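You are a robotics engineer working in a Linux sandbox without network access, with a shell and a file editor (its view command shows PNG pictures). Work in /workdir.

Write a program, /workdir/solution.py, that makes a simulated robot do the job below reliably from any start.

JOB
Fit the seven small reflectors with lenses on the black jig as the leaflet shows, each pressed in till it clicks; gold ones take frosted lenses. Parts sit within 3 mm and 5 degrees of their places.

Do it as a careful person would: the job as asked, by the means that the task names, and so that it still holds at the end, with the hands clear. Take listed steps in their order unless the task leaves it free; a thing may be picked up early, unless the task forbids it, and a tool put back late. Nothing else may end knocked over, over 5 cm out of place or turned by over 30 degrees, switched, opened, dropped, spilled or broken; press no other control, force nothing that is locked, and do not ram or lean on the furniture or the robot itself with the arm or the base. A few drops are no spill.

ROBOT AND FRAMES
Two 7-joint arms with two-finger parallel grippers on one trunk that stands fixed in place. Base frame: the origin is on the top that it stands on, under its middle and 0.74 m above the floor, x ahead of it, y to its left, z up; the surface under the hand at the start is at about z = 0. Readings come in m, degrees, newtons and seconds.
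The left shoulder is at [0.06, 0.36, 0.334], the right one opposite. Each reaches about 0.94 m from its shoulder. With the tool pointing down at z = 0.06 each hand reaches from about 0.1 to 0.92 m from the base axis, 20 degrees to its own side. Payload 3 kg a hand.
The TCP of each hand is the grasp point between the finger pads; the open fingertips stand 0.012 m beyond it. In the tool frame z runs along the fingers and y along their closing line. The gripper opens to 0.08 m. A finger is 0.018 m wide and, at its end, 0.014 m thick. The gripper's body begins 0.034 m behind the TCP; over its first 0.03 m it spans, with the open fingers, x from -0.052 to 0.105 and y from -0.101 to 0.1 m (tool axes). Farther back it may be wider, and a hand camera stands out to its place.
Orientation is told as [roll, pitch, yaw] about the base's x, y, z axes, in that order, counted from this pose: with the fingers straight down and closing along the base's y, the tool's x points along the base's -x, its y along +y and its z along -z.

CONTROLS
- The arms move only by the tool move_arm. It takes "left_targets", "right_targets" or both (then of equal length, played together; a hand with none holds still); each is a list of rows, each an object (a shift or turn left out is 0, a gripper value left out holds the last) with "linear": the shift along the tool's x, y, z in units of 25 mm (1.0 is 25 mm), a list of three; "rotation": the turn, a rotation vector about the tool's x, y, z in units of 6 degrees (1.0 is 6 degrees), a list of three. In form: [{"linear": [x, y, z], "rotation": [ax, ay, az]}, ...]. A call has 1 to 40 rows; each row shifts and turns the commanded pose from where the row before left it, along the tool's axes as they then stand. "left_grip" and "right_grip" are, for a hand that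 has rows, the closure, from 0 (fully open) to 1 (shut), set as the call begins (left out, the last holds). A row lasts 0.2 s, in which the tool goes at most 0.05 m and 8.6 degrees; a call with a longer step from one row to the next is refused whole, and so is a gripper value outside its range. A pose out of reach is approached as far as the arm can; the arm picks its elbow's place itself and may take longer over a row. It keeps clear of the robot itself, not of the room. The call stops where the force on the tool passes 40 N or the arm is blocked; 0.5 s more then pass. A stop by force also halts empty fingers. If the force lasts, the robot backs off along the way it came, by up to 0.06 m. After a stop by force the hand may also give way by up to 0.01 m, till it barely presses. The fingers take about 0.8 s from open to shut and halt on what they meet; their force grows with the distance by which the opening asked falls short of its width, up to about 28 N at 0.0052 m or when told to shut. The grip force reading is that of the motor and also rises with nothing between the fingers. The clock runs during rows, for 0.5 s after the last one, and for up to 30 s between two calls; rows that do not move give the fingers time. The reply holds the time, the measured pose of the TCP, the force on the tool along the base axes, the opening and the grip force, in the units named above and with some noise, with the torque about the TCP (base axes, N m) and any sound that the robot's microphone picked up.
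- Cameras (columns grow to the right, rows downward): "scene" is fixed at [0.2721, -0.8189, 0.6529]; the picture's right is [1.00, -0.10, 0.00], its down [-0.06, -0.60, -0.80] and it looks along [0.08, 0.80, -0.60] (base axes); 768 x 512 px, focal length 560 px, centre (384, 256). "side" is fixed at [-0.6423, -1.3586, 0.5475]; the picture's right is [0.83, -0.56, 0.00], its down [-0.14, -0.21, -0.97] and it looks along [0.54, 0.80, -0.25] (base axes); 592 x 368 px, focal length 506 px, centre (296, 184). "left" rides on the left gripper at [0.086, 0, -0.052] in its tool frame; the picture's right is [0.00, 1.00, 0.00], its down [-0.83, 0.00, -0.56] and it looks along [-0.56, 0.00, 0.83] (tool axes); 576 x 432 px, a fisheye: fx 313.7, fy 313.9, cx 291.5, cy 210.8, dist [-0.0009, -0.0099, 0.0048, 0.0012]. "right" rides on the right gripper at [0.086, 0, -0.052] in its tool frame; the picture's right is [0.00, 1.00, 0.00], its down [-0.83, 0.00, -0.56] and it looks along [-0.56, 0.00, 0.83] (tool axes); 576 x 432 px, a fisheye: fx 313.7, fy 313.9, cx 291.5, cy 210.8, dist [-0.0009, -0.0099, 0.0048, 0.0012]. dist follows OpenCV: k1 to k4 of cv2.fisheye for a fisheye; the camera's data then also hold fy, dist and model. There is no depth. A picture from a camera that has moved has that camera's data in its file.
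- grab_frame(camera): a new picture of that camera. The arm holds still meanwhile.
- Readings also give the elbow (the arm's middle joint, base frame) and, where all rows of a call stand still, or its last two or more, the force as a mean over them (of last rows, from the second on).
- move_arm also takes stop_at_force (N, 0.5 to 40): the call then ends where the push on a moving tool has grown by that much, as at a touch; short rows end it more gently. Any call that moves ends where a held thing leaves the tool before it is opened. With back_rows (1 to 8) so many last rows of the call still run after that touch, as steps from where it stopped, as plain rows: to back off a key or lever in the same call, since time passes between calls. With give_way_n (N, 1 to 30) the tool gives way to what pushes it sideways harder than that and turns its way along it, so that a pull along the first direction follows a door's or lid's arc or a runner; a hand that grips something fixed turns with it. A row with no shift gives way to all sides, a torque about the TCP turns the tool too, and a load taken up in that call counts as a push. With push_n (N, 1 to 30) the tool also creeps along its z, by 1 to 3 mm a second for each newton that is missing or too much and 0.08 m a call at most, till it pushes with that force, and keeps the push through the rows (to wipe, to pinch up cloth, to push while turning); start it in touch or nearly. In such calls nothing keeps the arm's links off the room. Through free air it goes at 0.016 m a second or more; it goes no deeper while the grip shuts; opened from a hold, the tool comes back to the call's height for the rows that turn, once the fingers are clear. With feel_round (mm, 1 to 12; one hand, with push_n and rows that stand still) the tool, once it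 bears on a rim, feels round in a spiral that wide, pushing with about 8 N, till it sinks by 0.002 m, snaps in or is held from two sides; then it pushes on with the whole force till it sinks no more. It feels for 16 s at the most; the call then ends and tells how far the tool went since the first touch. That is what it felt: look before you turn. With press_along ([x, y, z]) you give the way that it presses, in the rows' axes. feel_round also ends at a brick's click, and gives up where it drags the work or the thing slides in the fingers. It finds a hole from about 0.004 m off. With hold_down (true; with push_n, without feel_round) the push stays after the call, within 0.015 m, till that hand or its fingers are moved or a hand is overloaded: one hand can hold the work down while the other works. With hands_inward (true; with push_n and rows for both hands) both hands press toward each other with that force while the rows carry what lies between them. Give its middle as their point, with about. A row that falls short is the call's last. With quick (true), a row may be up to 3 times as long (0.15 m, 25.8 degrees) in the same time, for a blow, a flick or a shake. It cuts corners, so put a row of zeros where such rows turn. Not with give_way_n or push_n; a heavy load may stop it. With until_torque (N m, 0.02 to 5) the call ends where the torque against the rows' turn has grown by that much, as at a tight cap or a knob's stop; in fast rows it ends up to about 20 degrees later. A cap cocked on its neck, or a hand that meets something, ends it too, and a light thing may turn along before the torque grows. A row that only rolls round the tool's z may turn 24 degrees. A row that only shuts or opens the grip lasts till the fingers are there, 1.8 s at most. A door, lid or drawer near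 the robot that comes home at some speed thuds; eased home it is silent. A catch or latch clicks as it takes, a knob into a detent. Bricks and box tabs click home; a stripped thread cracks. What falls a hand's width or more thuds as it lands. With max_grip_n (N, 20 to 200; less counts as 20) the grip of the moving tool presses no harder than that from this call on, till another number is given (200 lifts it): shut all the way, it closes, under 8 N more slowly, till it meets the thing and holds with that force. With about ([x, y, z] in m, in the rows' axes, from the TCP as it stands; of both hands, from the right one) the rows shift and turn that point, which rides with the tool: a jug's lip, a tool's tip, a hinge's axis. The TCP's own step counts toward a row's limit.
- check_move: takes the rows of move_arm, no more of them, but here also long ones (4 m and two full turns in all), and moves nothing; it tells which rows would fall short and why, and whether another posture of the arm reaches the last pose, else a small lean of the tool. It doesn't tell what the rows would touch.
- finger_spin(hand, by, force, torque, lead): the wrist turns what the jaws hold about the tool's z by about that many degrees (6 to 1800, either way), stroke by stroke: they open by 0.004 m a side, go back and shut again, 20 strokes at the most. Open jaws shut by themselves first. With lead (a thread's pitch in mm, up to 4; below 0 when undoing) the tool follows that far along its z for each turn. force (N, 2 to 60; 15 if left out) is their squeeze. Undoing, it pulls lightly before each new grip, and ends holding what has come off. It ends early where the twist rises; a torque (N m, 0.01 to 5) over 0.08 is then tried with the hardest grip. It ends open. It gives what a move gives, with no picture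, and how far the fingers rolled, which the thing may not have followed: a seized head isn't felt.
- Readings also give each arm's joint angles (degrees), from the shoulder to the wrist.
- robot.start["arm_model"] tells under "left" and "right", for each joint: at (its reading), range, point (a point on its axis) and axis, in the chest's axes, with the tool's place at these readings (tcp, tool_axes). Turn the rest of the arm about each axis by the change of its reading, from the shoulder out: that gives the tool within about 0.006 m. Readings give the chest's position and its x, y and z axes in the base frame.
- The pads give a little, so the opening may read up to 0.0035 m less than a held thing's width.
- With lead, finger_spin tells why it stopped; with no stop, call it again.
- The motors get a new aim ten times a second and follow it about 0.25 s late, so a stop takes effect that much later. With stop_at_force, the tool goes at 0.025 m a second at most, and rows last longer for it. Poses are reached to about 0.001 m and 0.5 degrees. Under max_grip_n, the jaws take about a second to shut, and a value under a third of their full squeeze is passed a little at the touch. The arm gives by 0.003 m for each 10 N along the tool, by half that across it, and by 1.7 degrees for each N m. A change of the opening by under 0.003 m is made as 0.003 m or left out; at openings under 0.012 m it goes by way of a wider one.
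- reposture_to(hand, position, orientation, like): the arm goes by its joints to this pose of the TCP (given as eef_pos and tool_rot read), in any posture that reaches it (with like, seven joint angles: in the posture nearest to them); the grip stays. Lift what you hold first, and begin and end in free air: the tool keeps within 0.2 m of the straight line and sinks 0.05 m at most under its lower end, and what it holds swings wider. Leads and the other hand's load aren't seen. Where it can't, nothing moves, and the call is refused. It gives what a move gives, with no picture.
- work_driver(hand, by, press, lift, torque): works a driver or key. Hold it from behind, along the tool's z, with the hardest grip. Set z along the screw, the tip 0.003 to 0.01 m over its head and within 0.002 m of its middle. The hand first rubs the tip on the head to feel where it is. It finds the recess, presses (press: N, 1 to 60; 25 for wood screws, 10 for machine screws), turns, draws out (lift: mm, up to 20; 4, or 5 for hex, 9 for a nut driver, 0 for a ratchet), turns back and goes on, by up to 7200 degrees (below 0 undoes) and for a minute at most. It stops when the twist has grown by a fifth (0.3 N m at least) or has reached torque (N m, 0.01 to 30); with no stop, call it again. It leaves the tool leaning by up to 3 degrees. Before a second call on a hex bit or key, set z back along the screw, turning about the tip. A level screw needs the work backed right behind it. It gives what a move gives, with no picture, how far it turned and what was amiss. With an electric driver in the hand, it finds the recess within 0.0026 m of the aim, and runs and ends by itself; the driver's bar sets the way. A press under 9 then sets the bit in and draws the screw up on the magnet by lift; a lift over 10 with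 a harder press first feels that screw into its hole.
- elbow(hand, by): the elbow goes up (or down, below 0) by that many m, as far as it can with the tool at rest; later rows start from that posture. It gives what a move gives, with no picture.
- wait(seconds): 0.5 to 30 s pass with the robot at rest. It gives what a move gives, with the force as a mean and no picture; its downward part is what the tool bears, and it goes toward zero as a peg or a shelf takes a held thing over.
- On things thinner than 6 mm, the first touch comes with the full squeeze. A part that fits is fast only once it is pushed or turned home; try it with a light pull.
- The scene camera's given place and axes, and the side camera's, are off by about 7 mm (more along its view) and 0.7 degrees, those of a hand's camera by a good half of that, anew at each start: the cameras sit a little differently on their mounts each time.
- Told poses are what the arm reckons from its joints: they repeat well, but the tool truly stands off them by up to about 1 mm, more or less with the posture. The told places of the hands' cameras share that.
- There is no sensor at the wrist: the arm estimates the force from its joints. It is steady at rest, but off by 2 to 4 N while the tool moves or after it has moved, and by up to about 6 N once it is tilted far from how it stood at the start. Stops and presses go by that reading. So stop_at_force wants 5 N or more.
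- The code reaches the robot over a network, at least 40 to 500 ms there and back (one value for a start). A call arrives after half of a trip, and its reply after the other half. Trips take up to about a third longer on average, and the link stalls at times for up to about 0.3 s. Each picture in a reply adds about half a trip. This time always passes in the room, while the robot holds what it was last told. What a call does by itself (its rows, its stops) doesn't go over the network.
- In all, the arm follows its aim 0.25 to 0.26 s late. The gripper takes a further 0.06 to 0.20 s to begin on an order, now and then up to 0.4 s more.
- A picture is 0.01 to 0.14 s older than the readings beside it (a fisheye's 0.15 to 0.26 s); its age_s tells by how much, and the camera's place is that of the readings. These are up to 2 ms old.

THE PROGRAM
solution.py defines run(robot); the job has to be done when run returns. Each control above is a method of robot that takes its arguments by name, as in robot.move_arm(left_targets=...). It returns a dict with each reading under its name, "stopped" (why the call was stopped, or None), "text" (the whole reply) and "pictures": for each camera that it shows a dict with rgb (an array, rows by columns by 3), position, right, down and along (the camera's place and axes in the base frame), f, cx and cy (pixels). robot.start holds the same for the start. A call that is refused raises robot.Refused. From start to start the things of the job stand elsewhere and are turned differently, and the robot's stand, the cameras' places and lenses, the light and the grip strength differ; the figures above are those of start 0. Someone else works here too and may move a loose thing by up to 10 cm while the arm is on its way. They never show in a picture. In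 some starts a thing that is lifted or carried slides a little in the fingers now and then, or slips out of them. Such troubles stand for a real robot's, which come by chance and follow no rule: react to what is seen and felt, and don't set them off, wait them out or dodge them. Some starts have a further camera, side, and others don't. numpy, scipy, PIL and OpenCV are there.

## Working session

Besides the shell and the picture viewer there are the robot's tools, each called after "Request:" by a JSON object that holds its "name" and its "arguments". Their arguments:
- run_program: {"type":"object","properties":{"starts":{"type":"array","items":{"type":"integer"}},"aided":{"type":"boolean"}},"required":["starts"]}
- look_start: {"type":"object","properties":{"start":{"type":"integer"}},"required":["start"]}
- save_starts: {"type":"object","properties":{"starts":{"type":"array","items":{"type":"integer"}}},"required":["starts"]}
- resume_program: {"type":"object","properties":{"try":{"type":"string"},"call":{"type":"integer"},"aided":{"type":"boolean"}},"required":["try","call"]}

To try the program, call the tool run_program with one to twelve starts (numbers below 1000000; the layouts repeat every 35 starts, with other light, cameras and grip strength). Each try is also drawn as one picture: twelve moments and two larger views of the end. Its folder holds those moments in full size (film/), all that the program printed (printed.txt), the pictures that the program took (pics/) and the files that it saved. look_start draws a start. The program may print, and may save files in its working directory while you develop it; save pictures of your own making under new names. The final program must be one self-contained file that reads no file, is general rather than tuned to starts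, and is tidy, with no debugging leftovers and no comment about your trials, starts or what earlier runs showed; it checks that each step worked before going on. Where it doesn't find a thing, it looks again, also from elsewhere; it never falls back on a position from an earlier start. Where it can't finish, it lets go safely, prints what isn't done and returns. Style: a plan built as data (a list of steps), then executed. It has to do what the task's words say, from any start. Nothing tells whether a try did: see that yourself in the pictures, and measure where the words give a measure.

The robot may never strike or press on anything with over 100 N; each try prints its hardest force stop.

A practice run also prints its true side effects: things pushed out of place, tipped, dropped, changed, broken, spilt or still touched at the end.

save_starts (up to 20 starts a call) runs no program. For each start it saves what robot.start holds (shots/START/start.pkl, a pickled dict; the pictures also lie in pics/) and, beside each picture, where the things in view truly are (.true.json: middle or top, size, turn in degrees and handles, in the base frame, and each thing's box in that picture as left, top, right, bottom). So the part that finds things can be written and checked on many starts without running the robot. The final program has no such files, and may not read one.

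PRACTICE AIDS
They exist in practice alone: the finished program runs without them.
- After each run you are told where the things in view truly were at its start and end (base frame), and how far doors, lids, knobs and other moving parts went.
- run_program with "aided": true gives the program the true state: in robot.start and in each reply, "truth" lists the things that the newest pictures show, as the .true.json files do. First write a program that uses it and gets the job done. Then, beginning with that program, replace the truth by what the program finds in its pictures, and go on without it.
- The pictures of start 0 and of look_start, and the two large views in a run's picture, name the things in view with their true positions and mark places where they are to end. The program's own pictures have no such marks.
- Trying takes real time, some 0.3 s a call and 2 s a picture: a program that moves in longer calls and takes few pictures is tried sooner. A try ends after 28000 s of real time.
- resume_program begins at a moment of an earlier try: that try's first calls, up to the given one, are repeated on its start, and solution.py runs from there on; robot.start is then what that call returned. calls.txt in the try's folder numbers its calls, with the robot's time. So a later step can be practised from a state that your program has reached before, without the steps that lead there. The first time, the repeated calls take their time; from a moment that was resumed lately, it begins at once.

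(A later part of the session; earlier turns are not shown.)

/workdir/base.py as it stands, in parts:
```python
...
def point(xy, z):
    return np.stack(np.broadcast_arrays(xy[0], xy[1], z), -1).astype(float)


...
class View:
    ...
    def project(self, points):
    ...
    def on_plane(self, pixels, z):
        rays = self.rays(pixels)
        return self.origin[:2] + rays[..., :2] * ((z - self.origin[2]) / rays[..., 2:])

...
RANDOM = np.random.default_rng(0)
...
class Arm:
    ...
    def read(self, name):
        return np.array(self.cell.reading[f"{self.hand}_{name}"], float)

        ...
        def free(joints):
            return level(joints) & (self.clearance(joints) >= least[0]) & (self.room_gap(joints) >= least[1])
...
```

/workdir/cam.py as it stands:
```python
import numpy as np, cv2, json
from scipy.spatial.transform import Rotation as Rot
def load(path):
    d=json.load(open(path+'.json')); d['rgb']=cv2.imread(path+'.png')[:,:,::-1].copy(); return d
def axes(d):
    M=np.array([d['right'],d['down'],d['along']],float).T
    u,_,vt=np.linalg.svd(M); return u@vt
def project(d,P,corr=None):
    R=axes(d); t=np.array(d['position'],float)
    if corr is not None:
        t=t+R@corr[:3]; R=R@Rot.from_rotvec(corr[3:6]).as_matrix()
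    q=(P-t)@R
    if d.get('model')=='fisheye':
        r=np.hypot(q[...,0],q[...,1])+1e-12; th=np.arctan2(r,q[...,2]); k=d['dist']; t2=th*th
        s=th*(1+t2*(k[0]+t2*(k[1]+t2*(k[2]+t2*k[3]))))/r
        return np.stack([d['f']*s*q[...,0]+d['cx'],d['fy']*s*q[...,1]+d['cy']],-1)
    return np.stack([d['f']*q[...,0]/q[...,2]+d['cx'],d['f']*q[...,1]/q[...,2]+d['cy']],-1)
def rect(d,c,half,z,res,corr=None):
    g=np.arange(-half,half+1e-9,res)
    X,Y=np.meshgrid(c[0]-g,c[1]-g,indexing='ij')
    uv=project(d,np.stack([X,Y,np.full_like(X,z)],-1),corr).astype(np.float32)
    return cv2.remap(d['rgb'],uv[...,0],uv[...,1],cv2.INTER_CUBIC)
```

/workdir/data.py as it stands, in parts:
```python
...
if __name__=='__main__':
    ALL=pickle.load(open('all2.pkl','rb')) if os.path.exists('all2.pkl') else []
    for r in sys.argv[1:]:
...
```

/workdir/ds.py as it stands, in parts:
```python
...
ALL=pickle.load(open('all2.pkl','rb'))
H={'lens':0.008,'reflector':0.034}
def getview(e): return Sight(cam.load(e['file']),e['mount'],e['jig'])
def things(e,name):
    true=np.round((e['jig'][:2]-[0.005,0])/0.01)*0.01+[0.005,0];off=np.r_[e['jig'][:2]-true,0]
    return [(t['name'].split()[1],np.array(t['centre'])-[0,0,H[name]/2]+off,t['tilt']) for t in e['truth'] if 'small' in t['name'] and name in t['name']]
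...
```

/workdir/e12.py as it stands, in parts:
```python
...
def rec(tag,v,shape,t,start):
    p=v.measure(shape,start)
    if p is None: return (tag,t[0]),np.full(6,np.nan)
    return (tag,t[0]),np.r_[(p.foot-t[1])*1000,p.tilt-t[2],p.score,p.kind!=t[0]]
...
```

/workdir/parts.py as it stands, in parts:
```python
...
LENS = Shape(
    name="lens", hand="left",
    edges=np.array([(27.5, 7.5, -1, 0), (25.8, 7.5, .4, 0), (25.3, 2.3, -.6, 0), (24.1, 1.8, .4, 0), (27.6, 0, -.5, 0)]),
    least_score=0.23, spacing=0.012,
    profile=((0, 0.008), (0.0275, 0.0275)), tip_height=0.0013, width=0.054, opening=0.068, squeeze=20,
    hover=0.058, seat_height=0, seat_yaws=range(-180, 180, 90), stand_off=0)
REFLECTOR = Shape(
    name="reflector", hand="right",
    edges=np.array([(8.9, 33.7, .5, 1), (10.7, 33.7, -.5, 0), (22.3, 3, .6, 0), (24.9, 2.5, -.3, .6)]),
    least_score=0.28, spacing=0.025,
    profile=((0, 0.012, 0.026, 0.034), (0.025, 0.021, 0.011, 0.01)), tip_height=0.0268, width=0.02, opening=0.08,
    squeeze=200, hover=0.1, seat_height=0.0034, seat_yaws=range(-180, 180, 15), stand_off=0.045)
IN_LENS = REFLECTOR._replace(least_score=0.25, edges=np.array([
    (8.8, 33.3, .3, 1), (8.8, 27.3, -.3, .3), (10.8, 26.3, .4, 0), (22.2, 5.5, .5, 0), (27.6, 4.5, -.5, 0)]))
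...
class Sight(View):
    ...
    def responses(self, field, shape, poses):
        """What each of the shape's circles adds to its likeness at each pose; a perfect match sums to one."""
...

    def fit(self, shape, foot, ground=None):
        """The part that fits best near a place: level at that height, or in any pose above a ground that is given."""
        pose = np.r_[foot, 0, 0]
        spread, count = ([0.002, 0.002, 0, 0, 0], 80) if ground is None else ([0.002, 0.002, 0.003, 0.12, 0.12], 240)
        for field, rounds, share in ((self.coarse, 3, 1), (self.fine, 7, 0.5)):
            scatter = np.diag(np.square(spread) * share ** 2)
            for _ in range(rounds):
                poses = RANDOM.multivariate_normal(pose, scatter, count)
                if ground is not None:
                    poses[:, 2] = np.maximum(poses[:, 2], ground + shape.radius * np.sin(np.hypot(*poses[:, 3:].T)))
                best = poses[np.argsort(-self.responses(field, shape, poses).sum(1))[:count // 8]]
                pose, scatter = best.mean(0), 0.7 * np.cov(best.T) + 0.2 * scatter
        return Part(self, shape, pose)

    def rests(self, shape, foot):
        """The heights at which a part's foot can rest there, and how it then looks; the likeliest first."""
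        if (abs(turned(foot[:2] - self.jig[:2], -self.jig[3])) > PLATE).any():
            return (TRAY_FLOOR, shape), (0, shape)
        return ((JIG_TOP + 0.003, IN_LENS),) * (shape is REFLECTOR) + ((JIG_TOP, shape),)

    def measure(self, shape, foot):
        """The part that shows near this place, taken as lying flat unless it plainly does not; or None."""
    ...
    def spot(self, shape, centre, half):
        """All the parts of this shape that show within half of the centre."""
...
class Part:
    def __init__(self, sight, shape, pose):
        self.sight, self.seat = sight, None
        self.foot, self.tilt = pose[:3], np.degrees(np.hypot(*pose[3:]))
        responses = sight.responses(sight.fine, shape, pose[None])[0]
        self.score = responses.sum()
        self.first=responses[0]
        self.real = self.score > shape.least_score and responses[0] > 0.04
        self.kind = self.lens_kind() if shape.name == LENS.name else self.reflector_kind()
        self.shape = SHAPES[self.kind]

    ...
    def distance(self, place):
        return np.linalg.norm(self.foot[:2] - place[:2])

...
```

View /workdir/v/a.png

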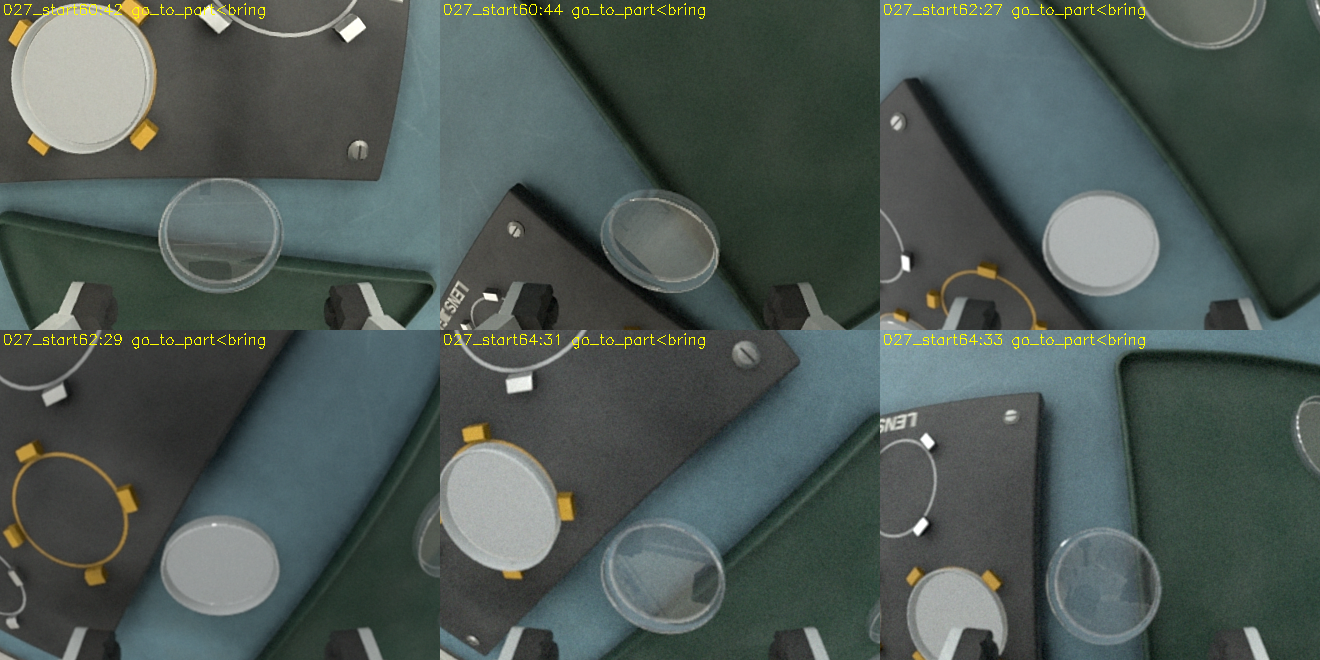

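```bash
cd /workdir && cat > e19.py <<'EOF'
from ds import *
rows=[]
for e in ALL:
    if not e['tag'].startswith('go_to'): continue
    shape=LENS if e['hand']=='left' else REFLECTOR
    aim=e['place']+e['axes'][:,2]*((0.0175 if shape is LENS else 0.044)-e['place'][2])/e['axes'][2,2]
    for k,f,t in things(e,shape.name):
        if np.linalg.norm(f[:2]-aim[:2])<0.03 and 4<t<60:
            v=getview(e);ps=v.spot(shape,f,0.04)
            p=min(ps,key=lambda p:p.distance(f)) if ps else None
            if p is None: print(e['run'],e['n'],k,t,'NONE');continue
            up=getattr(p,'up',np.array([0,0,1.]))
            c=p.foot+up*H[shape.name]/2-(f+[0,0,H[shape.name]/2])
            print(e['run'],e['n'],k,p.kind,'true tilt',t,'z',round(f[2]*1000),'est tilt',round(p.tilt),'err',np.round(c*1000,1),'score',round(p.score,2))
EOF
sed -i 's/        self.foot, self.tilt = pose\[:3\], np.degrees(np.hypot(\*pose\[3:\]))/&\n        self.up = Rotation.from_rotvec([*pose[3:], 0]).as_matrix()[:, 2]/' parts.py && OMP_NUM_THREADS=1 python e19.py 2>&1 | head -70
```

```text
027_start58 36 clear clear true tilt 14 z 6 est tilt 9 err [-1.4  0.2  1.6] score 0.23
027_start58 39 clear 14 NONE
027_start58 44 clear clear true tilt 14 z 6 est tilt 7 err [ 0.  -0.1 -0.2] score 0.25
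027_start58 46 clear clear true tilt 14 z 6 est tilt 13 err [-0.4  0.5  0.4] score 0.4
027_start58 63 gold gold true tilt 10 z 14 est tilt 0 err [  7.1  -0.9 -10. ] score 0.31
027_start58 64 gold gold true tilt 10 z 14 est tilt 0 err [  6.   -5.7 -10. ] score 0.32
027_start58 66 gold gold true tilt 28 z 9 est tilt 0 err [ 0.2 -6.6 -5. ] score 0.37
027_start58 76 gold gold true tilt 18 z 19 est tilt 0 err [ 4.6  6.6 -7. ] score 0.29
027_start58 98 gold gold true tilt 13 z 17 est tilt 0 err [ 2.1  5.  -5. ] score 0.32
027_start60 29 clear clear true tilt 18 z 8 est tilt 12 err [ 5.   0.9 -2.4] score 0.26
027_start60 40 clear clear true tilt 18 z 8 est tilt 11 err [ 5.1  1.2 -2.8] score 0.24
027_start60 42 clear clear true tilt 18 z 8 est tilt 7 err [ 1.3  8.  -4.4] score 0.29
027_start60 44 clear clear true tilt 18 z 8 est tilt 14 err [-0.3  1.7 -0.3] score 0.37
027_start60 46 clear clear true tilt 18 z 8 est tilt 17 err [-0.1 -0.2 -0.2] score 0.48
027_start60 48 clear clear true tilt 18 z 8 est tilt 16 err [ 0.  -0.1 -0.2] score 0.49
027_start60 57 clear clear true tilt 10 z 17 est tilt 9 err [ 0.6  0.5 -0.1] score 0.38
027_start60 58 clear clear true tilt 10 z 17 est tilt 10 err [ 0.2  0.5 -0.1] score 0.38
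027_start60 64 clear clear true tilt 10 z 17 est tilt 10 err [-0.5 -0.1 -0.2] score 0.38
027_start61 22 frosted frosted true tilt 5 z 22 est tilt 1 err [ 8.9 -2.6 -6.7] score 0.27
027_start61 23 frosted clear true tilt 5 z 22 est tilt 4 err [  3.4 -11.5  -5.8] score 0.26
027_start61 24 frosted frosted true tilt 5 z 22 est tilt 2 err [ 3.1  4.5 -4.7] score 0.28
027_start61 25 frosted frosted true tilt 5 z 22 est tilt 3 err [-1.3  3.4 -3.5] score 0.3
027_start61 29 frosted frosted true tilt 5 z 22 est tilt 5 err [ 3.  -2.2 -3. ] score 0.35
027_start61 30 frosted frosted true tilt 5 z 22 est tilt 2 err [ 6.8  2.3 -5.1] score 0.27
027_start61 34 frosted frosted true tilt 5 z 22 est tilt 5 err [ 1.4 -1.4 -2.6] score 0.39
027_start61 40 frosted frosted true tilt 6 z 15 est tilt 0 err [-0.6 -0.3 -3. ] score 0.24
027_start61 45 frosted frosted true tilt 6 z 15 est tilt 6 err [-0.3 -0.6 -0. ] score 0.43
027_start61 50 frosted frosted true tilt 5 z 24 est tilt 6 err [  1.7 -13.3  -7.6] score 0.26
027_start61 54 frosted frosted true tilt 5 z 24 est tilt 5 err [ 2.8 -1.5 -3.7] score 0.33
027_start61 58 frosted frosted true tilt 5 z 24 est tilt 6 err [-0.  -1.1 -1.9] score 0.43
027_start61 63 frosted frosted true tilt 5 z 13 est tilt 4 err [-0.2 -0.2 -1.1] score 0.38
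027_start61 73 frosted frosted true tilt 5 z 14 est tilt 4 err [ 0.4 -0.2 -1. ] score 0.45
027_start61 81 clear clear true tilt 5 z 13 est tilt 0 err [ 8.1 -0.4 -9. ] score 0.19
027_start61 85 clear clear true tilt 5 z 13 est tilt 5 err [ 0.9  0.4 -1. ] score 0.34
027_start61 86 clear clear true tilt 5 z 11 est tilt 0 err [-1.7  5.7 -7. ] score 0.2
027_start61 90 clear frosted true tilt 5 z 13 est tilt 7 err [-36.2 -12.5   2.3] score 0.3
027_start61 91 clear clear true tilt 5 z 11 est tilt 5 err [-0.  -0.1 -0.3] score 0.61
027_start61 94 clear clear true tilt 5 z 13 est tilt 0 err [ 3.3  0.6 -4.2] score 0.27
027_start61 98 clear clear true tilt 5 z 13 est tilt 8 err [ 5.6  1.6 -4.8] score 0.23
027_start61 99 clear clear true tilt 5 z 7 est tilt 5 err [ 0.7 -0.  -0.8] score 0.56
027_start61 103 clear clear true tilt 5 z 13 est tilt 4 err [ 0.6 -0.3  0.8] score 0.4
027_start61 111 clear clear true tilt 5 z 7 est tilt 0 err [ 2.3 -0.8 -3. ] score 0.17
027_start61 116 clear clear true tilt 5 z 7 est tilt 0 err [ 0.1 -0.6 -3. ] score 0.28
027_start61 121 clear clear true tilt 5 z 7 est tilt 5 err [ 0.7 -0.4 -0.3] score 0.42
027_start61 126 clear clear true tilt 5 z 7 est tilt 0 err [ 0.1 -0.4 -3. ] score 0.29
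027_start61 131 clear clear true tilt 5 z 7 est tilt 6 err [ 0.2  0.1 -0.5] score 0.41
027_start61 136 clear clear true tilt 5 z 7 est tilt 0 err [ 0.4 -0.2 -3. ] score 0.29
027_start61 141 frosted frosted true tilt 7 z 15 est tilt 8 err [-0.2 -0.1  0.8] score 0.36
027_start61 146 frosted frosted true tilt 7 z 15 est tilt 7 err [0.  0.  0.5] score 0.38
027_start62 23 frosted frosted true tilt 12 z 17 est tilt 0 err [ 0.  -1.9 -5. ] score 0.21
027_start62 24 frosted frosted true tilt 12 z 17 est tilt 8 err [ 2.9  0.4 -0.9] score 0.32
027_start62 41 clear clear true tilt 13 z 10 est tilt 12 err [-0.   0.4  0.5] score 0.46
027_start62 62 gold gold true tilt 13 z 17 est tilt 15 err [-1.8 -0.8  3.2] score 0.35
027_start62 64 gold gold true tilt 12 z 17 est tilt 12 err [-0.5  0.6  0.3] score 0.33
027_start63 14 frosted frosted true tilt 9 z 16 est tilt 4 err [ 2.2  4.7 -1.9] score 0.35
027_start63 26 frosted clear true tilt 13 z 10 est tilt 0 err [-36.7   8.2  -6. ] score 0.39
027_start63 28 frosted frosted true tilt 13 z 10 est tilt 13 err [-0.3 -0.7 -0.4] score 0.47
027_start63 73 gold gold true tilt 5 z 19 est tilt 3 err [ 0.7  0.6 -0.4] score 0.47
027_start63 79 gold gold true tilt 16 z 18 est tilt 9 err [ 2.5  0.1 -1.9] score 0.37
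027_start63 84 gold gold true tilt 9 z 19 est tilt 5 err [ 1.7  2.2 -2.7] score 0.4
027_start63 89 gold gold true tilt 8 z 19 est tilt 6 err [ 1.7  2.8 -3.1] score 0.42
027_start63 94 gold gold true tilt 5 z 19 est tilt 0 err [ 2.9  3.9 -4. ] score 0.37
027_start63 99 gold gold true tilt 5 z 20 est tilt 4 err [ 0.6  1.7 -2. ] score 0.43
027_start63 104 gold gold true tilt 5 z 20 est tilt 0 err [ 2.9  4.3 -5. ] score 0.38
027_start63 109 gold gold true tilt 5 z 19 est tilt 0 err [ 3.2  4.8 -4. ] score 0.39
027_start63 114 gold gold true tilt 14 z 17 est tilt 9 err [ 1.5  1.4 -0.2] score 0.37
027_start63 119 gold gold true tilt 5 z 19 est tilt 4 err [ 0.2  2.2 -1.5] score 0.45
027_start63 124 gold gold true tilt 17 z 18 est tilt 9 err [ 3.6  0.9 -1.6] score 0.29
027_start63 129 gold gold true tilt 5 z 19 est tilt 3 err [ 0.7  2.4 -1.5] score 0.43
027_start63 134 gold gold true tilt 5 z 19 est tilt 0 err [ 2.9  4.4 -4. ] score 0.38
```

```bash
cd /workdir && cat > e20.py <<'EOF'
from ds import *
import os
def cases():
    out=[]
    for e in ALL:
        if not e['tag'].startswith('go_to'): continue
        shape=LENS if e['hand']=='left' else REFLECTOR
        aim=e['place']+e['axes'][:,2]*((0.0175 if shape is LENS else 0.044)-e['place'][2])/e['axes'][2,2]
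        for k,f,t in things(e,shape.name):
            if np.linalg.norm(f[:2]-aim[:2])<0.03 and 4<t<60: out.append((e,shape,k,f,t))
    return out
def cem(v,shape,pose,ground,along,tilt,count,plan,elite=8,keep=0.2):
    ray=pose[:3]-v.origin;ray/=abs(ray[2]);ray=np.r_[ray,0,0]
    S0=np.diag(np.square([0.002,0.002,0.001,tilt,tilt]))+np.outer(ray,ray)*along**2
    for field,rounds,share in plan:
        field=getattr(v,field)
        scatter=S0*share**2
        for _ in range(rounds):
            poses=RANDOM.multivariate_normal(pose,scatter,count)
            poses[:,2]=np.maximum(poses[:,2],ground+shape.radius*np.sin(np.hypot(*poses[:,3:].T)))
            best=poses[np.argsort(-v.responses(field,shape,poses).sum(1))[:count//elite]]
            pose,scatter=best.mean(0),0.7*np.cov(best.T)+keep*scatter
    return Part(v,shape,pose)
def flatfit(v,shape,foot):
    middle, rests = v.project(foot + [0, 0, shape.height / 2]), v.rests(shape, foot)
    likeliest, ground = rests[0][0], rests[-1][0]
    return max((v.fit(looks, point(v.on_plane(middle, z + shape.height / 2), z)) for z, looks in rests),key=lambda part: part.score + 0.03 * (part.foot[2] > likeliest - 0.001)),ground
def raised(v,shape,foot,dz):
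    return np.r_[point(v.on_plane(v.project(foot+[0,0,shape.height/2]),foot[2]+dz+shape.height/2),foot[2]+dz),0,0]
P1=(('coarse',3,1),('fine',7,.5));P2=(('coarse',6,1),('fine',8,.3));P3=(('coarse',8,1),('fine',8,.2))
V={'old':lambda v,s,f,g:v.fit(s,f+[0,0,.003],g),
 'ray':lambda v,s,f,g:cem(v,s,raised(v,s,f,.004),g,.005,.12,240,P1),
 'ray2':lambda v,s,f,g:cem(v,s,raised(v,s,f,.005),g,.005,.15,240,P2,12,.3),
 'ray2g0':lambda v,s,f,g:cem(v,s,raised(v,s,f,.005),0,.005,.15,240,P2,12,.3),
 'ray3':lambda v,s,f,g:cem(v,s,raised(v,s,f,.005),0,.006,.16,600,P3,25,.3),
 'multi':lambda v,s,f,g:max((cem(v,s,raised(v,s,f,dz),0,.004,.15,240,P2,12,.3) for dz in (.002,.008,.014)),key=lambda p:p.score),
 }
if __name__=='__main__':
  res=collections.defaultdict(list);T=collections.Counter()
  for e,shape,k,f,t in cases():
    v=getview(e);flat,g=flatfit(v,shape,f)
    for name,fn in V.items():
        t0=time.time();p=fn(v,shape,flat.foot,g);T[name]+=time.time()-t0
        res[name,shape.name].append((np.linalg.norm(p.foot+p.up*H[shape.name]/2-f-[0,0,H[shape.name]/2])*1000,abs(p.tilt-t),p.score,flat.score))
  for k,r in res.items():
    r=np.array(r);print(k,len(r),'good<2mm',(r[:,0]<2).sum(),'<4',(r[:,0]<4).sum(),'tilt<4',(r[:,1]<4).sum(),'score',r[:,2].mean().round(3),'flat',r[:,3].mean().round(3),'t',round(T[k[0]]/68,2))
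EOF
OMP_NUM_THREADS=1 python e20.py
```

```text
('old', 'lens') 60 good<2mm 36 <4 46 tilt<4 51 score 0.368 flat 0.187 t 0.07
('ray', 'lens') 60 good<2mm 56 <4 59 tilt<4 56 score 0.423 flat 0.187 t 0.07
('ray2', 'lens') 60 good<2mm 57 <4 59 tilt<4 57 score 0.431 flat 0.187 t 0.1
('ray2g0', 'lens') 60 good<2mm 56 <4 59 tilt<4 54 score 0.422 flat 0.187 t 0.1
('ray3', 'lens') 60 good<2mm 55 <4 58 tilt<4 55 score 0.431 flat 0.187 t 0.27
('multi', 'lens') 60 good<2mm 56 <4 58 tilt<4 56 score 0.433 flat 0.187 t 0.3
('old', 'reflector') 22 good<2mm 2 <4 15 tilt<4 11 score 0.391 flat 0.292 t 0.07
('ray', 'reflector') 22 good<2mm 14 <4 17 tilt<4 12 score 0.403 flat 0.292 t 0.07
('ray2', 'reflector') 22 good<2mm 16 <4 19 tilt<4 17 score 0.44 flat 0.292 t 0.1
('ray2g0', 'reflector') 22 good<2mm 15 <4 19 tilt<4 20 score 0.461 flat 0.292 t 0.1
('ray3', 'reflector') 22 good<2mm 19 <4 20 tilt<4 20 score 0.474 flat 0.292 t 0.27
('multi', 'reflector') 22 good<2mm 16 <4 20 tilt<4 20 score 0.464 flat 0.292 t 0.3
```

```bash
cd /workdir && cat e12.py; echo ------; cat e15.py; ls e*.py; grep -l "held" e*.py
```

```text
"""measure() on the looks that matter"""
from ds import *
from multiprocessing import Pool
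exec(open(sys.argv[1]).read() if len(sys.argv)>1 else '')
def rec(tag,v,shape,t,start):
    p=v.measure(shape,start)
    if p is None: return (tag,t[0]),np.full(6,np.nan)
    return (tag,t[0]),np.r_[(p.foot-t[1])*1000,p.tilt-t[2],p.score,p.kind!=t[0]]
def one(e):
    tag=e['tag'];v=getview(e);out=[]
    if e['run']=='026_start58' and e['n']>60: return []
    R=things(e,'reflector');L=things(e,'lens')
    jit=lambda t:t[1]+np.r_[RANDOM.normal(0,0.0007,2),0]
    if tag.startswith('go_to_part'):
        shape=LENS if e['hand']=='left' else REFLECTOR
        aim=e['place']+e['axes'][:,2]*((0.0175 if shape is LENS else 0.044)-e['place'][2])/e['axes'][2,2]
        t=min(things(e,shape.name),key=lambda t:np.linalg.norm(t[1][:2]-aim[:2]),default=None)
        if t and np.linalg.norm(t[1][:2]-aim[:2])<0.012: out.append(rec('take',v,shape,t,jit(t)))
    elif tag.startswith('lay_lens') and e['held'] is None:
        t=target(e,'lens')
        if t and t[1][2]<0.014: out.append(rec('laid',v,LENS,t,jit(t)))
    elif tag.startswith('press_in') and e['held'] is not None:
        t=target(e,'lens')
        if t: out.append(rec('before',v,LENS,t,jit(t)))
    elif tag.startswith('press_in'):
        t=min(R,key=lambda t:np.linalg.norm(t[1][:2]-e['place'][:2]));out.append(rec('pressed',v,REFLECTOR,t,jit(t)))
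        for t in L:
            if all(np.linalg.norm(t[1][:2]-r[1][:2])>0.04 for r in R) and t[1][2]>0.008 and v.unhidden(REFLECTOR,t[1]): out.append(rec('ghost',v,REFLECTOR,t,jit(t)))
    elif tag.startswith('look_from<inspect'):
        for t in R:
            if v.unhidden(REFLECTOR,t[1]) and t[1][2]>0.008: out.append(rec('inspect',v,REFLECTOR,t,jit(t)))
    return out
G=collections.defaultdict(list)
for k,r in sum(Pool(2).map(one,ALL,8),[]): G[k].append(r)
for k in sorted(G):
    r=np.array(G[k]);n=len(r);r=r[np.isfinite(r[:,0])];h=np.hypot(*r[:,:2].T)
    if len(r): print(k,len(r),n,'xy rms %.2f max %.1f >2: %d| z %.1f..%.1f askew %d | score %s | wrong kind %d'%(np.sqrt((h**2).mean()),h.max(),(h>2).sum(),r[:,2].min(),r[:,2].max(),((abs(r[:,3])>4)|(abs(r[:,2])>3)).sum(),np.percentile(r[:,4],[0,5,50,100]).round(2),r[:,5].sum()))
    else: print(k,0,n)
------
"""spot(): recall and false finds"""
from ds import *
from multiprocessing import Pool
def one(e):
    tag=e['tag']
    if not tag.startswith(('look_from<search','go_to_part','look_from<inspect')): return []
    if tag[0]=='g' and e['n']%3 or tag.endswith('inspect') and e['n']%3: return []
    if e['run']=='026_start58' and e['n']>120: return []
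    shape=LENS if e['hand']=='left' else REFLECTOR
    v=getview(e);out=[]
    if tag[0]=='g': c,half=e['place']+e['axes'][:,2]*(0.03-e['place'][2])/e['axes'][2,2],0.12
    else: c,half=e['place']-[0.06,0,0],0.22
    T=things(e,shape.name);found=v.spot(shape,c,half)
    for t in T:
        if v.unhidden(shape,t[1]) and abs(t[1]-c)[:2].max()<half-0.005:
            p=[p for p in found if p.distance(t[1])<0.008]
            out.append((shape.name,'hit' if p and p[0].kind==t[0] else 'wrong' if p else 'miss',t[1][2]>0.008,e['run'],e['n'],t[1],p[0].score if p else 0,p[0].first if p else 0))
    for p in found:
        if all(p.distance(t[1])>0.008 for t in T): out.append((shape.name,'false',p.foot[2]>0.011,e['run'],e['n'],p.foot,p.score,p.first))
    return out
R=sum(Pool(2).map(one,ALL,4),[])
pickle.dump(R,open('v/e15.pkl','wb'))
for k,n in sorted(collections.Counter(r[:3] for r in R).items()):
    s=np.array([r[6:] for r in R if r[:3]==k]);print(k,n,np.percentile(s[:,0],[0,5,50,100]).round(2),np.percentile(s[:,1],[0,5,50,100]).round(2))
e10.py
e11.py
e12.py
e13.py
e14.py
e15.py
e16.py
e17.py
e18.py
e19.py
e20.py
e3.py
e4.py
e5.py
e6.py
e7.py
e8.py
e9.py
ev1.py
ev2.py
e12.py
e14.py
e8.py
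```

```bash
cd /workdir && python - <<'EOF'
import pickle,collections
A=pickle.load(open('all2.pkl','rb'))
print(collections.Counter((e['tag'],e['held'] is not None) for e in A))
s=open('e12.py').read()
s=s.replace("""    elif tag.startswith('lay_lens') and e['held'] is None:""","""    elif tag.startswith('lay_lens') and e['held'] is not None:
        t=min(L,key=lambda t:np.linalg.norm(t[1]-e['held']))
        p=v.fit(LENS,e['held'],ground=JIG_TOP);out.append((('inhand',t[0]),np.r_[(p.foot-t[1])*1000,p.tilt-t[2],p.score,not p.real]))
    elif tag.startswith(('lay_lens','fit')) and e['hand']=='left':""").replace("elif tag.startswith('press_in'):","elif tag.startswith(('press_in','fit')):")
s=s.replace("if e['run']=='026_start58' and e['n']>60: return []","if e['run']=='026_start58' and e['n']>60 or e['run'][:3]=='027' and not tag.startswith('lay'): return []")
open('e12.py','w').write(s)
EOF
export OMP_NUM_THREADS=1; time python e12.py; cp parts.py bak/parts_before_ray.py
```

```text
Counter({('look_from<search', False): 567, ('go_to_part<fit', False): 341, ('look_from<calibrate', False): 300, ('press_in<fit', True): 206, ('go_to_part<bring', False): 192, ('lay_lens<fit', True): 169, ('lay_lens<fit', False): 141, ('press_in<fit', False): 138, ('fit<_run_module_as_main', False): 69, ('take<fit', False): 61, ('look_from<inspect', False): 60, ('fit<_run_code', False): 56, ('lay_lens<bring', True): 43, ('press_in<bring', True): 32, ('_drop<lay_lens', True): 18, ('_drop<press_in', True): 9, ('look_from<confirm', False): 3})
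('before', 'clear') 94 94 xy rms 0.56 max 1.3 >2: 0| z -0.0..-0.0 askew 0 | score [0.33 0.34 0.42 0.51] | wrong kind 0
('before', 'frosted') 72 72 xy rms 0.51 max 1.0 >2: 0| z -0.0..-0.0 askew 0 | score [0.31 0.34 0.38 0.46] | wrong kind 0
('ghost', 'clear') 12 186 xy rms 3.97 max 5.8 >2: 12| z 4.8..13.7 askew 12 | score [0.28 0.28 0.29 0.32] | wrong kind 12
('ghost', 'frosted') 0 20
('inhand', 'clear') 120 120 xy rms 0.68 max 1.8 >2: 0| z -1.8..1.5 askew 0 | score [0.24 0.41 0.48 0.55] | wrong kind 0
('inhand', 'frosted') 92 92 xy rms 0.89 max 2.0 >2: 1| z -1.3..0.7 askew 2 | score [0.33 0.37 0.44 0.5 ] | wrong kind 0
('inspect', 'gold') 153 153 xy rms 0.55 max 1.3 >2: 0| z 1.0..1.0 askew 0 | score [0.3  0.34 0.38 0.43] | wrong kind 0
('inspect', 'silver') 204 204 xy rms 0.58 max 1.2 >2: 0| z -2.0..1.0 askew 0 | score [0.38 0.41 0.47 0.53] | wrong kind 0
('laid', 'clear') 96 96 xy rms 0.62 max 1.6 >2: 0| z -0.0..-0.0 askew 0 | score [0.31 0.36 0.42 0.57] | wrong kind 0
('laid', 'frosted') 72 72 xy rms 0.55 max 1.2 >2: 0| z -0.0..-0.0 askew 0 | score [0.35 0.4  0.45 0.51] | wrong kind 0
('pressed', 'gold') 69 69 xy rms 0.55 max 1.3 >2: 0| z 1.0..1.0 askew 0 | score [0.34 0.36 0.4  0.46] | wrong kind 0
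('pressed', 'silver') 92 92 xy rms 0.97 max 2.7 >2: 6| z 1.0..7.3 askew 21 | score [0.29 0.35 0.4  0.49] | wrong kind 0
('take', 'clear') 82 82 xy rms 0.68 max 1.6 >2: 0| z -0.0..0.0 askew 0 | score [0.45 0.47 0.55 0.62] | wrong kind 0
('take', 'frosted') 60 60 xy rms 0.63 max 1.3 >2: 0| z 0.0..0.0 askew 0 | score [0.33 0.35 0.44 0.5 ] | wrong kind 0
('take', 'gold') 59 59 xy rms 0.58 max 1.6 >2: 0| z -0.0..0.0 askew 0 | score [0.31 0.38 0.51 0.59] | wrong kind 0
('take', 'silver') 80 80 xy rms 0.62 max 1.7 >2: 0| z -0.0..0.0 askew 0 | score [0.33 0.38 0.56 0.65] | wrong kind 0
real	1m21.074s
user	2m28.152s
sys	0m8.692s
```

```bash
cd /workdir && sed -n '/def measure/,/return None/p' parts.py && cat > e21.py <<'EOF'
from ds import *
for e in ALL:
    if e['hand']=='right' and e['held'] is None and e['tag'].startswith(('press_in','fit')) and e['run'][:3]!='027' and not(e['run']=='026_start58' and e['n']>60):
        v=getview(e);R=things(e,'reflector')
        t=min(R,key=lambda t:np.linalg.norm(t[1][:2]-e['place'][:2]))
        if t[0]!='silver': continue
        p=v.measure(REFLECTOR,t[1])
        if p.tilt>0:
            f=v.fit(IN_LENS,point(t[1],0.015))
            print(e['run'],e['n'],e['tag'],np.round(e['place'],3),np.round((p.foot-t[1])*1000,1),round(p.tilt),round(p.score,2),round(f.score,2))
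EOF
OMP_NUM_THREADS=1 python e21.py | head -30
```

```text
    def measure(self, shape, foot):
        """The part that shows near this place, taken as lying flat unless it plainly does not; or None."""
        middle, rests = self.project(foot + [0, 0, shape.height / 2]), self.rests(shape, foot)
        likeliest, ground = rests[0][0], rests[-1][0]
        flat = max((self.fit(looks, point(self.on_plane(middle, z + shape.height / 2), z)) for z, looks in rests),
                   key=lambda part: part.score + 0.03 * (part.foot[2] > likeliest - 0.001))
        free = self.fit(shape, flat.foot + [0, 0, 0.003], ground)
        better = free.real and free.score > flat.score + 0.04
        apart = free.tilt > 6 or free.foot[2] > likeliest + 0.004 or free.distance(flat.foot) > 0.004
        part = free if better and apart else flat
        if (flat.real or better) and not (shape is LENS and self.only_a_ring(part)):
            return part
        return None
023_start38 62 fit<_run_code [ 0.425 -0.01   0.1  ] [1.7 1.1 5.4] 5 0.43 0.28
023_start43 60 fit<_run_code [0.426 0.02  0.1  ] [0.2 1.3 5.7] 5 0.45 0.37
023_start43 64 fit<_run_code [ 0.285 -0.06   0.1  ] [0.9 1.4 7.5] 5 0.45 0.39
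024_start44 59 press_in<fit [ 0.426 -0.01   0.1  ] [ 1.6 -0.3  5.6] 5 0.4 0.28
024_start46 51 press_in<fit [0.284 0.141 0.1  ] [1.6 0.3 5.6] 5 0.42 0.35
025_start37 47 press_in<fit [ 0.425 -0.032  0.099] [1.5 0.2 5.1] 5 0.48 0.42
025_start37 53 press_in<fit [ 0.426 -0.11   0.1  ] [ 1.3 -0.3  5.1] 5 0.48 0.4
025_start39 48 press_in<fit [0.424 0.221 0.1  ] [-0.8  0.1  5.2] 5 0.43 0.36
025_start41 46 press_in<fit [0.285 0.017 0.1  ] [ 0.8 -0.7  5.3] 5 0.45 0.35
025_start41 55 press_in<fit [ 0.425 -0.06   0.099] [-0.1  0.9  5.2] 5 0.44 0.38
025_start42 44 press_in<fit [0.285 0.119 0.1  ] [0.4 0.5 5.4] 5 0.43 0.36
025_start42 47 press_in<fit [0.424 0.118 0.099] [ 0.8 -0.3  5.3] 5 0.43 0.38
025_start42 50 press_in<fit [0.286 0.039 0.099] [-1.6  1.1  6.4] 4 0.45 0.38
025_start45 50 press_in<fit [0.286 0.038 0.1  ] [-1.5 -0.6  5.3] 4 0.45 0.39
025_start47 50 press_in<fit [0.284 0.14  0.1  ] [0.7 2.1 7.1] 4 0.44 0.36
025_start49 45 press_in<fit [0.286 0.02  0.1  ] [ 0.8 -0.7  5.7] 5 0.49 0.38
025_start49 54 press_in<fit [ 0.426 -0.06   0.099] [2.4 0.3 7.4] 4 0.48 0.4
026_start50 58 press_in<fit [0.425 0.039 0.1  ] [0.9 0.6 5.6] 5 0.46 0.34
026_start51 51 press_in<fit [ 0.286 -0.061  0.1  ] [1.2 2.2 7.9] 3 0.41 0.36
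026_start51 54 press_in<fit [ 0.426 -0.06   0.1  ] [2.3 1.3 7.2] 3 0.43 0.37
026_start52 50 press_in<fit [ 0.285 -0.06   0.099] [1.1 1.7 7. ] 4 0.47 0.37
026_start52 53 press_in<fit [ 0.425 -0.06   0.1  ] [ 2.7 -0.3  7.3] 4 0.46 0.4
026_start53 50 press_in<fit [ 0.285 -0.012  0.1  ] [-0.7 -1.5  6.8] 5 0.5 0.34
026_start56 50 press_in<fit [0.286 0.141 0.101] [0.3 0.4 5.3] 5 0.43 0.36
026_start57 44 press_in<fit [0.237 0.07  0.1  ] [0.7 1.2 6.1] 4 0.46 0.39
```

```bash
cd /workdir && python - <<'EOF'
s=open('parts.py').read()
a=s.index("    def fit(self, shape, foot, ground=None):");b=s.index("    def rests(")
s=s[:a]+'''    def fit(self, shape, foot, ground=None):
        """The part that fits best near a place: level at that height, or in any pose above a ground that is given."""
        pose, ray = np.r_[foot, 0, 0], np.r_[(foot - self.origin) / (foot - self.origin)[2], 0, 0]
        spread, count = np.diag(np.square([0.002, 0.002, 0, 0, 0])), 80
        if ground is not None:
            spread, count = np.diag(np.square([0.002, 0.002, 0.001, 0.15, 0.15])) + np.outer(ray, ray) * 0.005 ** 2, 240
        for field, rounds, share in ((self.coarse, 5, 1), (self.fine, 8, 0.35)):
            scatter = spread * share ** 2
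            for _ in range(rounds):
                poses = RANDOM.multivariate_normal(pose, scatter, count)
                if ground is not None:
                    poses[:, 2] = np.maximum(poses[:, 2], ground + shape.radius * np.sin(np.hypot(*poses[:, 3:].T)))
                best = poses[np.argsort(-self.responses(field, shape, poses).sum(1))[:count // 10]]
                pose, scatter = best.mean(0), 0.7 * np.cov(best.T) + 0.27 * scatter
        return Part(self, shape, pose)

    def resting(self, shape, foot, z):
        """Where the foot is, at that height, of a part that shows where one with this foot would."""
        return point(self.on_plane(self.project(foot + [0, 0, shape.height / 2]), z + shape.height / 2), z)

'''+s[b:]
s=s.replace('''        middle, rests = self.project(foot + [0, 0, shape.height / 2]), self.rests(shape, foot)
''','''        rests = self.rests(shape, foot)
''').replace("self.fit(looks, point(self.on_plane(middle, z + shape.height / 2), z))","self.fit(looks, self.resting(shape, foot, z))").replace("self.fit(shape, flat.foot + [0, 0, 0.003], ground)","self.fit(shape, self.resting(shape, flat.foot, flat.foot[2] + 0.005), ground)")
s=s.replace("        better = free.real","        self.last=flat,free\n        better = free.real")
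open('parts.py','w').write(s)
s=open('e12.py').read()
s=s.replace("""    if p is None: return""","""    fl,fr=v.last;EX.append((tag,t[0],t[2],fl.score,fl.first,fr.score,fr.first,fr.tilt,(fr.foot[2]-t[1][2])*1000,fr.distance(fl.foot)*1000,fr.distance(t[1])*1000))
    if p is None: return""").replace("def rec(","EX=[]\ndef rec(").replace("    return out\n","    out+=[('X',x) for x in EX];EX.clear()\n    return out\n")
s=s.replace("for k in sorted(G):","pickle.dump(G.pop('X'),open('v/e12.pkl','wb'))\nfor k in sorted(G):")
s=s.replace(" or e['run'][:3]=='027' and not tag.startswith('lay')"," or e['run'][:3]=='027' and not tag.startswith(('lay','go_to'))").replace("out.append(rec('take',","out.append(rec('take' if t[2]<3 and t[1][2]<0.007 else 'odd',")
open('e12.py','w').write(s)
EOF
export OMP_NUM_THREADS=1; time python e12.py; cat > e22.py <<'EOF'
import pickle,numpy as np,collections
np.set_printoptions(linewidth=200,suppress=True,precision=2)
G=collections.defaultdict(list)
for x in pickle.load(open('v/e12.pkl','rb')): G[x[:2]].append(x[2:])
P=[0,5,50,95,100]
for k in sorted(G):
    r=np.array(G[k]);print(k,len(r),'flat',np.percentile(r[:,1],P),'free',np.percentile(r[:,3],P),'gain',np.percentile(r[:,3]-r[:,1],P),'tilt',np.percentile(r[:,5],P).round(),'dz',np.percentile(r[:,6],P).round())
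EOF
python e22.py
```

```text
('before', 'clear') 94 94 xy rms 0.56 max 1.3 >2: 0| z -0.0..-0.0 askew 0 | score [0.33 0.34 0.42 0.51] | wrong kind 0
('before', 'frosted') 72 72 xy rms 0.51 max 1.0 >2: 0| z -0.0..-0.0 askew 0 | score [0.31 0.34 0.38 0.46] | wrong kind 0
('ghost', 'clear') 23 186 xy rms 4.54 max 7.6 >2: 23| z 5.6..14.2 askew 23 | score [0.28 0.28 0.29 0.32] | wrong kind 23
('ghost', 'frosted') 0 20
('inhand', 'clear') 120 120 xy rms 0.67 max 1.8 >2: 0| z -1.9..1.5 askew 0 | score [0.34 0.41 0.48 0.55] | wrong kind 0
('inhand', 'frosted') 92 92 xy rms 0.99 max 3.7 >2: 2| z -1.4..0.8 askew 3 | score [0.27 0.37 0.44 0.5 ] | wrong kind 0
('inspect', 'gold') 153 153 xy rms 1.71 max 9.8 >2: 5| z 1.0..27.4 askew 5 | score [0.3  0.34 0.38 0.44] | wrong kind 0
('inspect', 'silver') 204 204 xy rms 0.58 max 1.2 >2: 0| z -2.0..1.0 askew 0 | score [0.38 0.41 0.47 0.53] | wrong kind 0
('laid', 'clear') 96 96 xy rms 0.62 max 1.6 >2: 0| z -0.0..-0.0 askew 0 | score [0.3  0.36 0.42 0.57] | wrong kind 0
('laid', 'frosted') 72 72 xy rms 0.55 max 1.2 >2: 0| z -0.0..0.0 askew 0 | score [0.35 0.4  0.45 0.5 ] | wrong kind 0
('odd', 'clear') 39 42 xy rms 1.07 max 3.5 >2: 2| z -3.0..4.3 askew 6 | score [0.17 0.25 0.42 0.61] | wrong kind 0
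('odd', 'frosted') 23 23 xy rms 0.84 max 2.4 >2: 1| z -3.0..0.6 askew 3 | score [0.24 0.25 0.46 0.5 ] | wrong kind 0
('odd', 'gold') 31 32 xy rms 2.31 max 7.2 >2: 10| z -10.0..3.7 askew 7 | score [0.29 0.31 0.47 0.52] | wrong kind 0
('odd', 'silver') 2 2 xy rms 2.47 max 3.5 >2: 1| z -1.0..-0.0 askew 1 | score [0.41 0.42 0.46 0.52] | wrong kind 0
('pressed', 'gold') 69 69 xy rms 3.11 max 7.6 >2: 25| z 1.0..19.2 askew 25 | score [0.35 0.38 0.42 0.5 ] | wrong kind 0
('pressed', 'silver') 92 92 xy rms 2.16 max 6.7 >2: 22| z 1.0..12.1 askew 32 | score [0.34 0.36 0.42 0.5 ] | wrong kind 0
('take', 'clear') 107 108 xy rms 0.66 max 1.6 >2: 0| z 0.0..4.0 askew 1 | score [0.26 0.46 0.55 0.62] | wrong kind 0
('take', 'frosted') 86 86 xy rms 0.58 max 1.3 >2: 0| z -1.1..0.0 askew 1 | score [0.34 0.35 0.44 0.5 ] | wrong kind 0
('take', 'gold') 74 74 xy rms 0.64 max 2.5 >2: 1| z 0.0..5.8 askew 1 | score [0.31 0.43 0.52 0.59] | wrong kind 0
('take', 'silver') 105 105 xy rms 0.62 max 1.7 >2: 0| z 0.0..0.0 askew 0 | score [0.33 0.38 0.56 0.65] | wrong kind 0
('before', 'clear') 94 flat [0.33 0.34 0.42 0.49 0.51] free [0.24 0.35 0.42 0.49 0.52] gain [-0.23 -0.    0.01  0.02  0.05] tilt [ 0.  0.  1.  2. 12.] dz [0. 0. 1. 1. 7.]
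('before', 'frosted') 72 flat [0.31 0.34 0.38 0.42 0.46] free [0.31 0.33 0.38 0.42 0.45] gain [-0.02 -0.01 -0.    0.    0.  ] tilt [0. 0. 0. 1. 2.] dz [0. 0. 0. 1. 1.]
('ghost', 'clear') 186 flat [0.08 0.1  0.14 0.18 0.2 ] free [0.14 0.17 0.24 0.3  0.32] gain [-0.04  0.03  0.1   0.15  0.17] tilt [ 1.  2.  7. 15. 27.] dz [ 2.  5. 10. 16. 19.]
('ghost', 'frosted') 20 flat [0.09 0.09 0.13 0.17 0.17] free [0.14 0.14 0.18 0.21 0.21] gain [-0.01 -0.01  0.05  0.09  0.09] tilt [ 2.  2.  7. 14. 16.] dz [ 1.  5.  9. 21. 23.]
('inspect', 'gold') 153 flat [0.3  0.34 0.38 0.41 0.43] free [0.25 0.27 0.35 0.41 0.44] gain [-0.16 -0.1  -0.03  0.03  0.07] tilt [ 0.  1.  6.  9. 11.] dz [ 9. 12. 24. 27. 28.]
('inspect', 'silver') 204 flat [0.38 0.41 0.47 0.51 0.53] free [0.36 0.42 0.46 0.5  0.53] gain [-0.08 -0.05 -0.01  0.04  0.06] tilt [0. 1. 2. 6. 7.] dz [-2. -1.  0.  5. 11.]
('laid', 'clear') 96 flat [0.3  0.36 0.42 0.53 0.57] free [0.35 0.39 0.44 0.54 0.57] gain [-0.01 -0.    0.01  0.05  0.11] tilt [0. 0. 1. 2. 3.] dz [0. 0. 1. 1. 2.]
('laid', 'frosted') 72 flat [0.35 0.4  0.45 0.49 0.5 ] free [0.23 0.36 0.45 0.5  0.51] gain [-0.19 -0.06  0.    0.01  0.02] tilt [0. 0. 1. 2. 7.] dz [0. 0. 0. 1. 7.]
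('odd', 'clear') 42 flat [0.12 0.12 0.18 0.45 0.5 ] free [0.17 0.22 0.43 0.55 0.61] gain [-0.03  0.01  0.23  0.36  0.4 ] tilt [ 0.  1. 10. 17. 18.] dz [-1. -0.  0.  1.  4.]
('odd', 'frosted') 23 flat [0.11 0.15 0.2  0.27 0.31] free [0.23 0.28 0.46 0.49 0.5 ] gain [-0.01  0.04  0.26  0.32  0.38] tilt [ 0.  1.  5. 12. 14.] dz [-1. -1. -0.  4.  5.]
('odd', 'gold') 32 flat [0.18 0.21 0.32 0.4  0.41] free [0.24 0.32 0.46 0.5  0.52] gain [0.01 0.02 0.13 0.23 0.26] tilt [ 0.  1.  5. 14. 15.] dz [-7. -3. -0.  3.  6.]
('odd', 'silver') 2 flat [0.23 0.25 0.38 0.5  0.52] free [0.41 0.42 0.47 0.52 0.52] gain [0.01 0.01 0.09 0.17 0.18] tilt [1. 1. 5. 9. 9.] dz [-1. -1. -0.  0.  0.]
('pressed', 'gold') 69 flat [0.34 0.36 0.4  0.43 0.46] free [0.34 0.38 0.43 0.49 0.5 ] gain [-0.09 -0.    0.04  0.08  0.09] tilt [ 1.  1.  5.  9. 11.] dz [ 1. 11. 18. 19. 20.]
('pressed', 'silver') 92 flat [0.28 0.33 0.39 0.46 0.49] free [0.38 0.41 0.45 0.52 0.53] gain [-0.01  0.01  0.06  0.12  0.15] tilt [0. 1. 3. 5. 5.] dz [-1. -0.  5. 10. 12.]
('take', 'clear') 108 flat [0.23 0.46 0.55 0.59 0.62] free [0.26 0.46 0.55 0.6  0.62] gain [-0.13  0.    0.    0.03  0.07] tilt [0. 0. 1. 2. 7.] dz [-1. -1.  0.  1.  4.]
('take', 'frosted') 86 flat [0.33 0.35 0.44 0.48 0.5 ] free [0.3  0.37 0.46 0.5  0.5 ] gain [-0.09  0.    0.01  0.04  0.05] tilt [0. 0. 1. 3. 7.] dz [-2. -1. -0.  0.  6.]
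('take', 'gold') 74 flat [0.31 0.39 0.52 0.57 0.59] free [0.43 0.48 0.53 0.59 0.61] gain [0.   0.   0.02 0.11 0.15] tilt [0. 0. 1. 2. 3.] dz [-3. -1.  1.  3.  6.]
('take', 'silver') 105 flat [0.33 0.38 0.56 0.63 0.65] free [0.48 0.5  0.58 0.64 0.66] gain [0.   0.   0.02 0.14 0.16] tilt [0. 0. 1. 3. 3.] dz [-2. -1.  0.  3.  3.]
real	1m39.869s
user	3m12.378s
sys	0m1.589s
```

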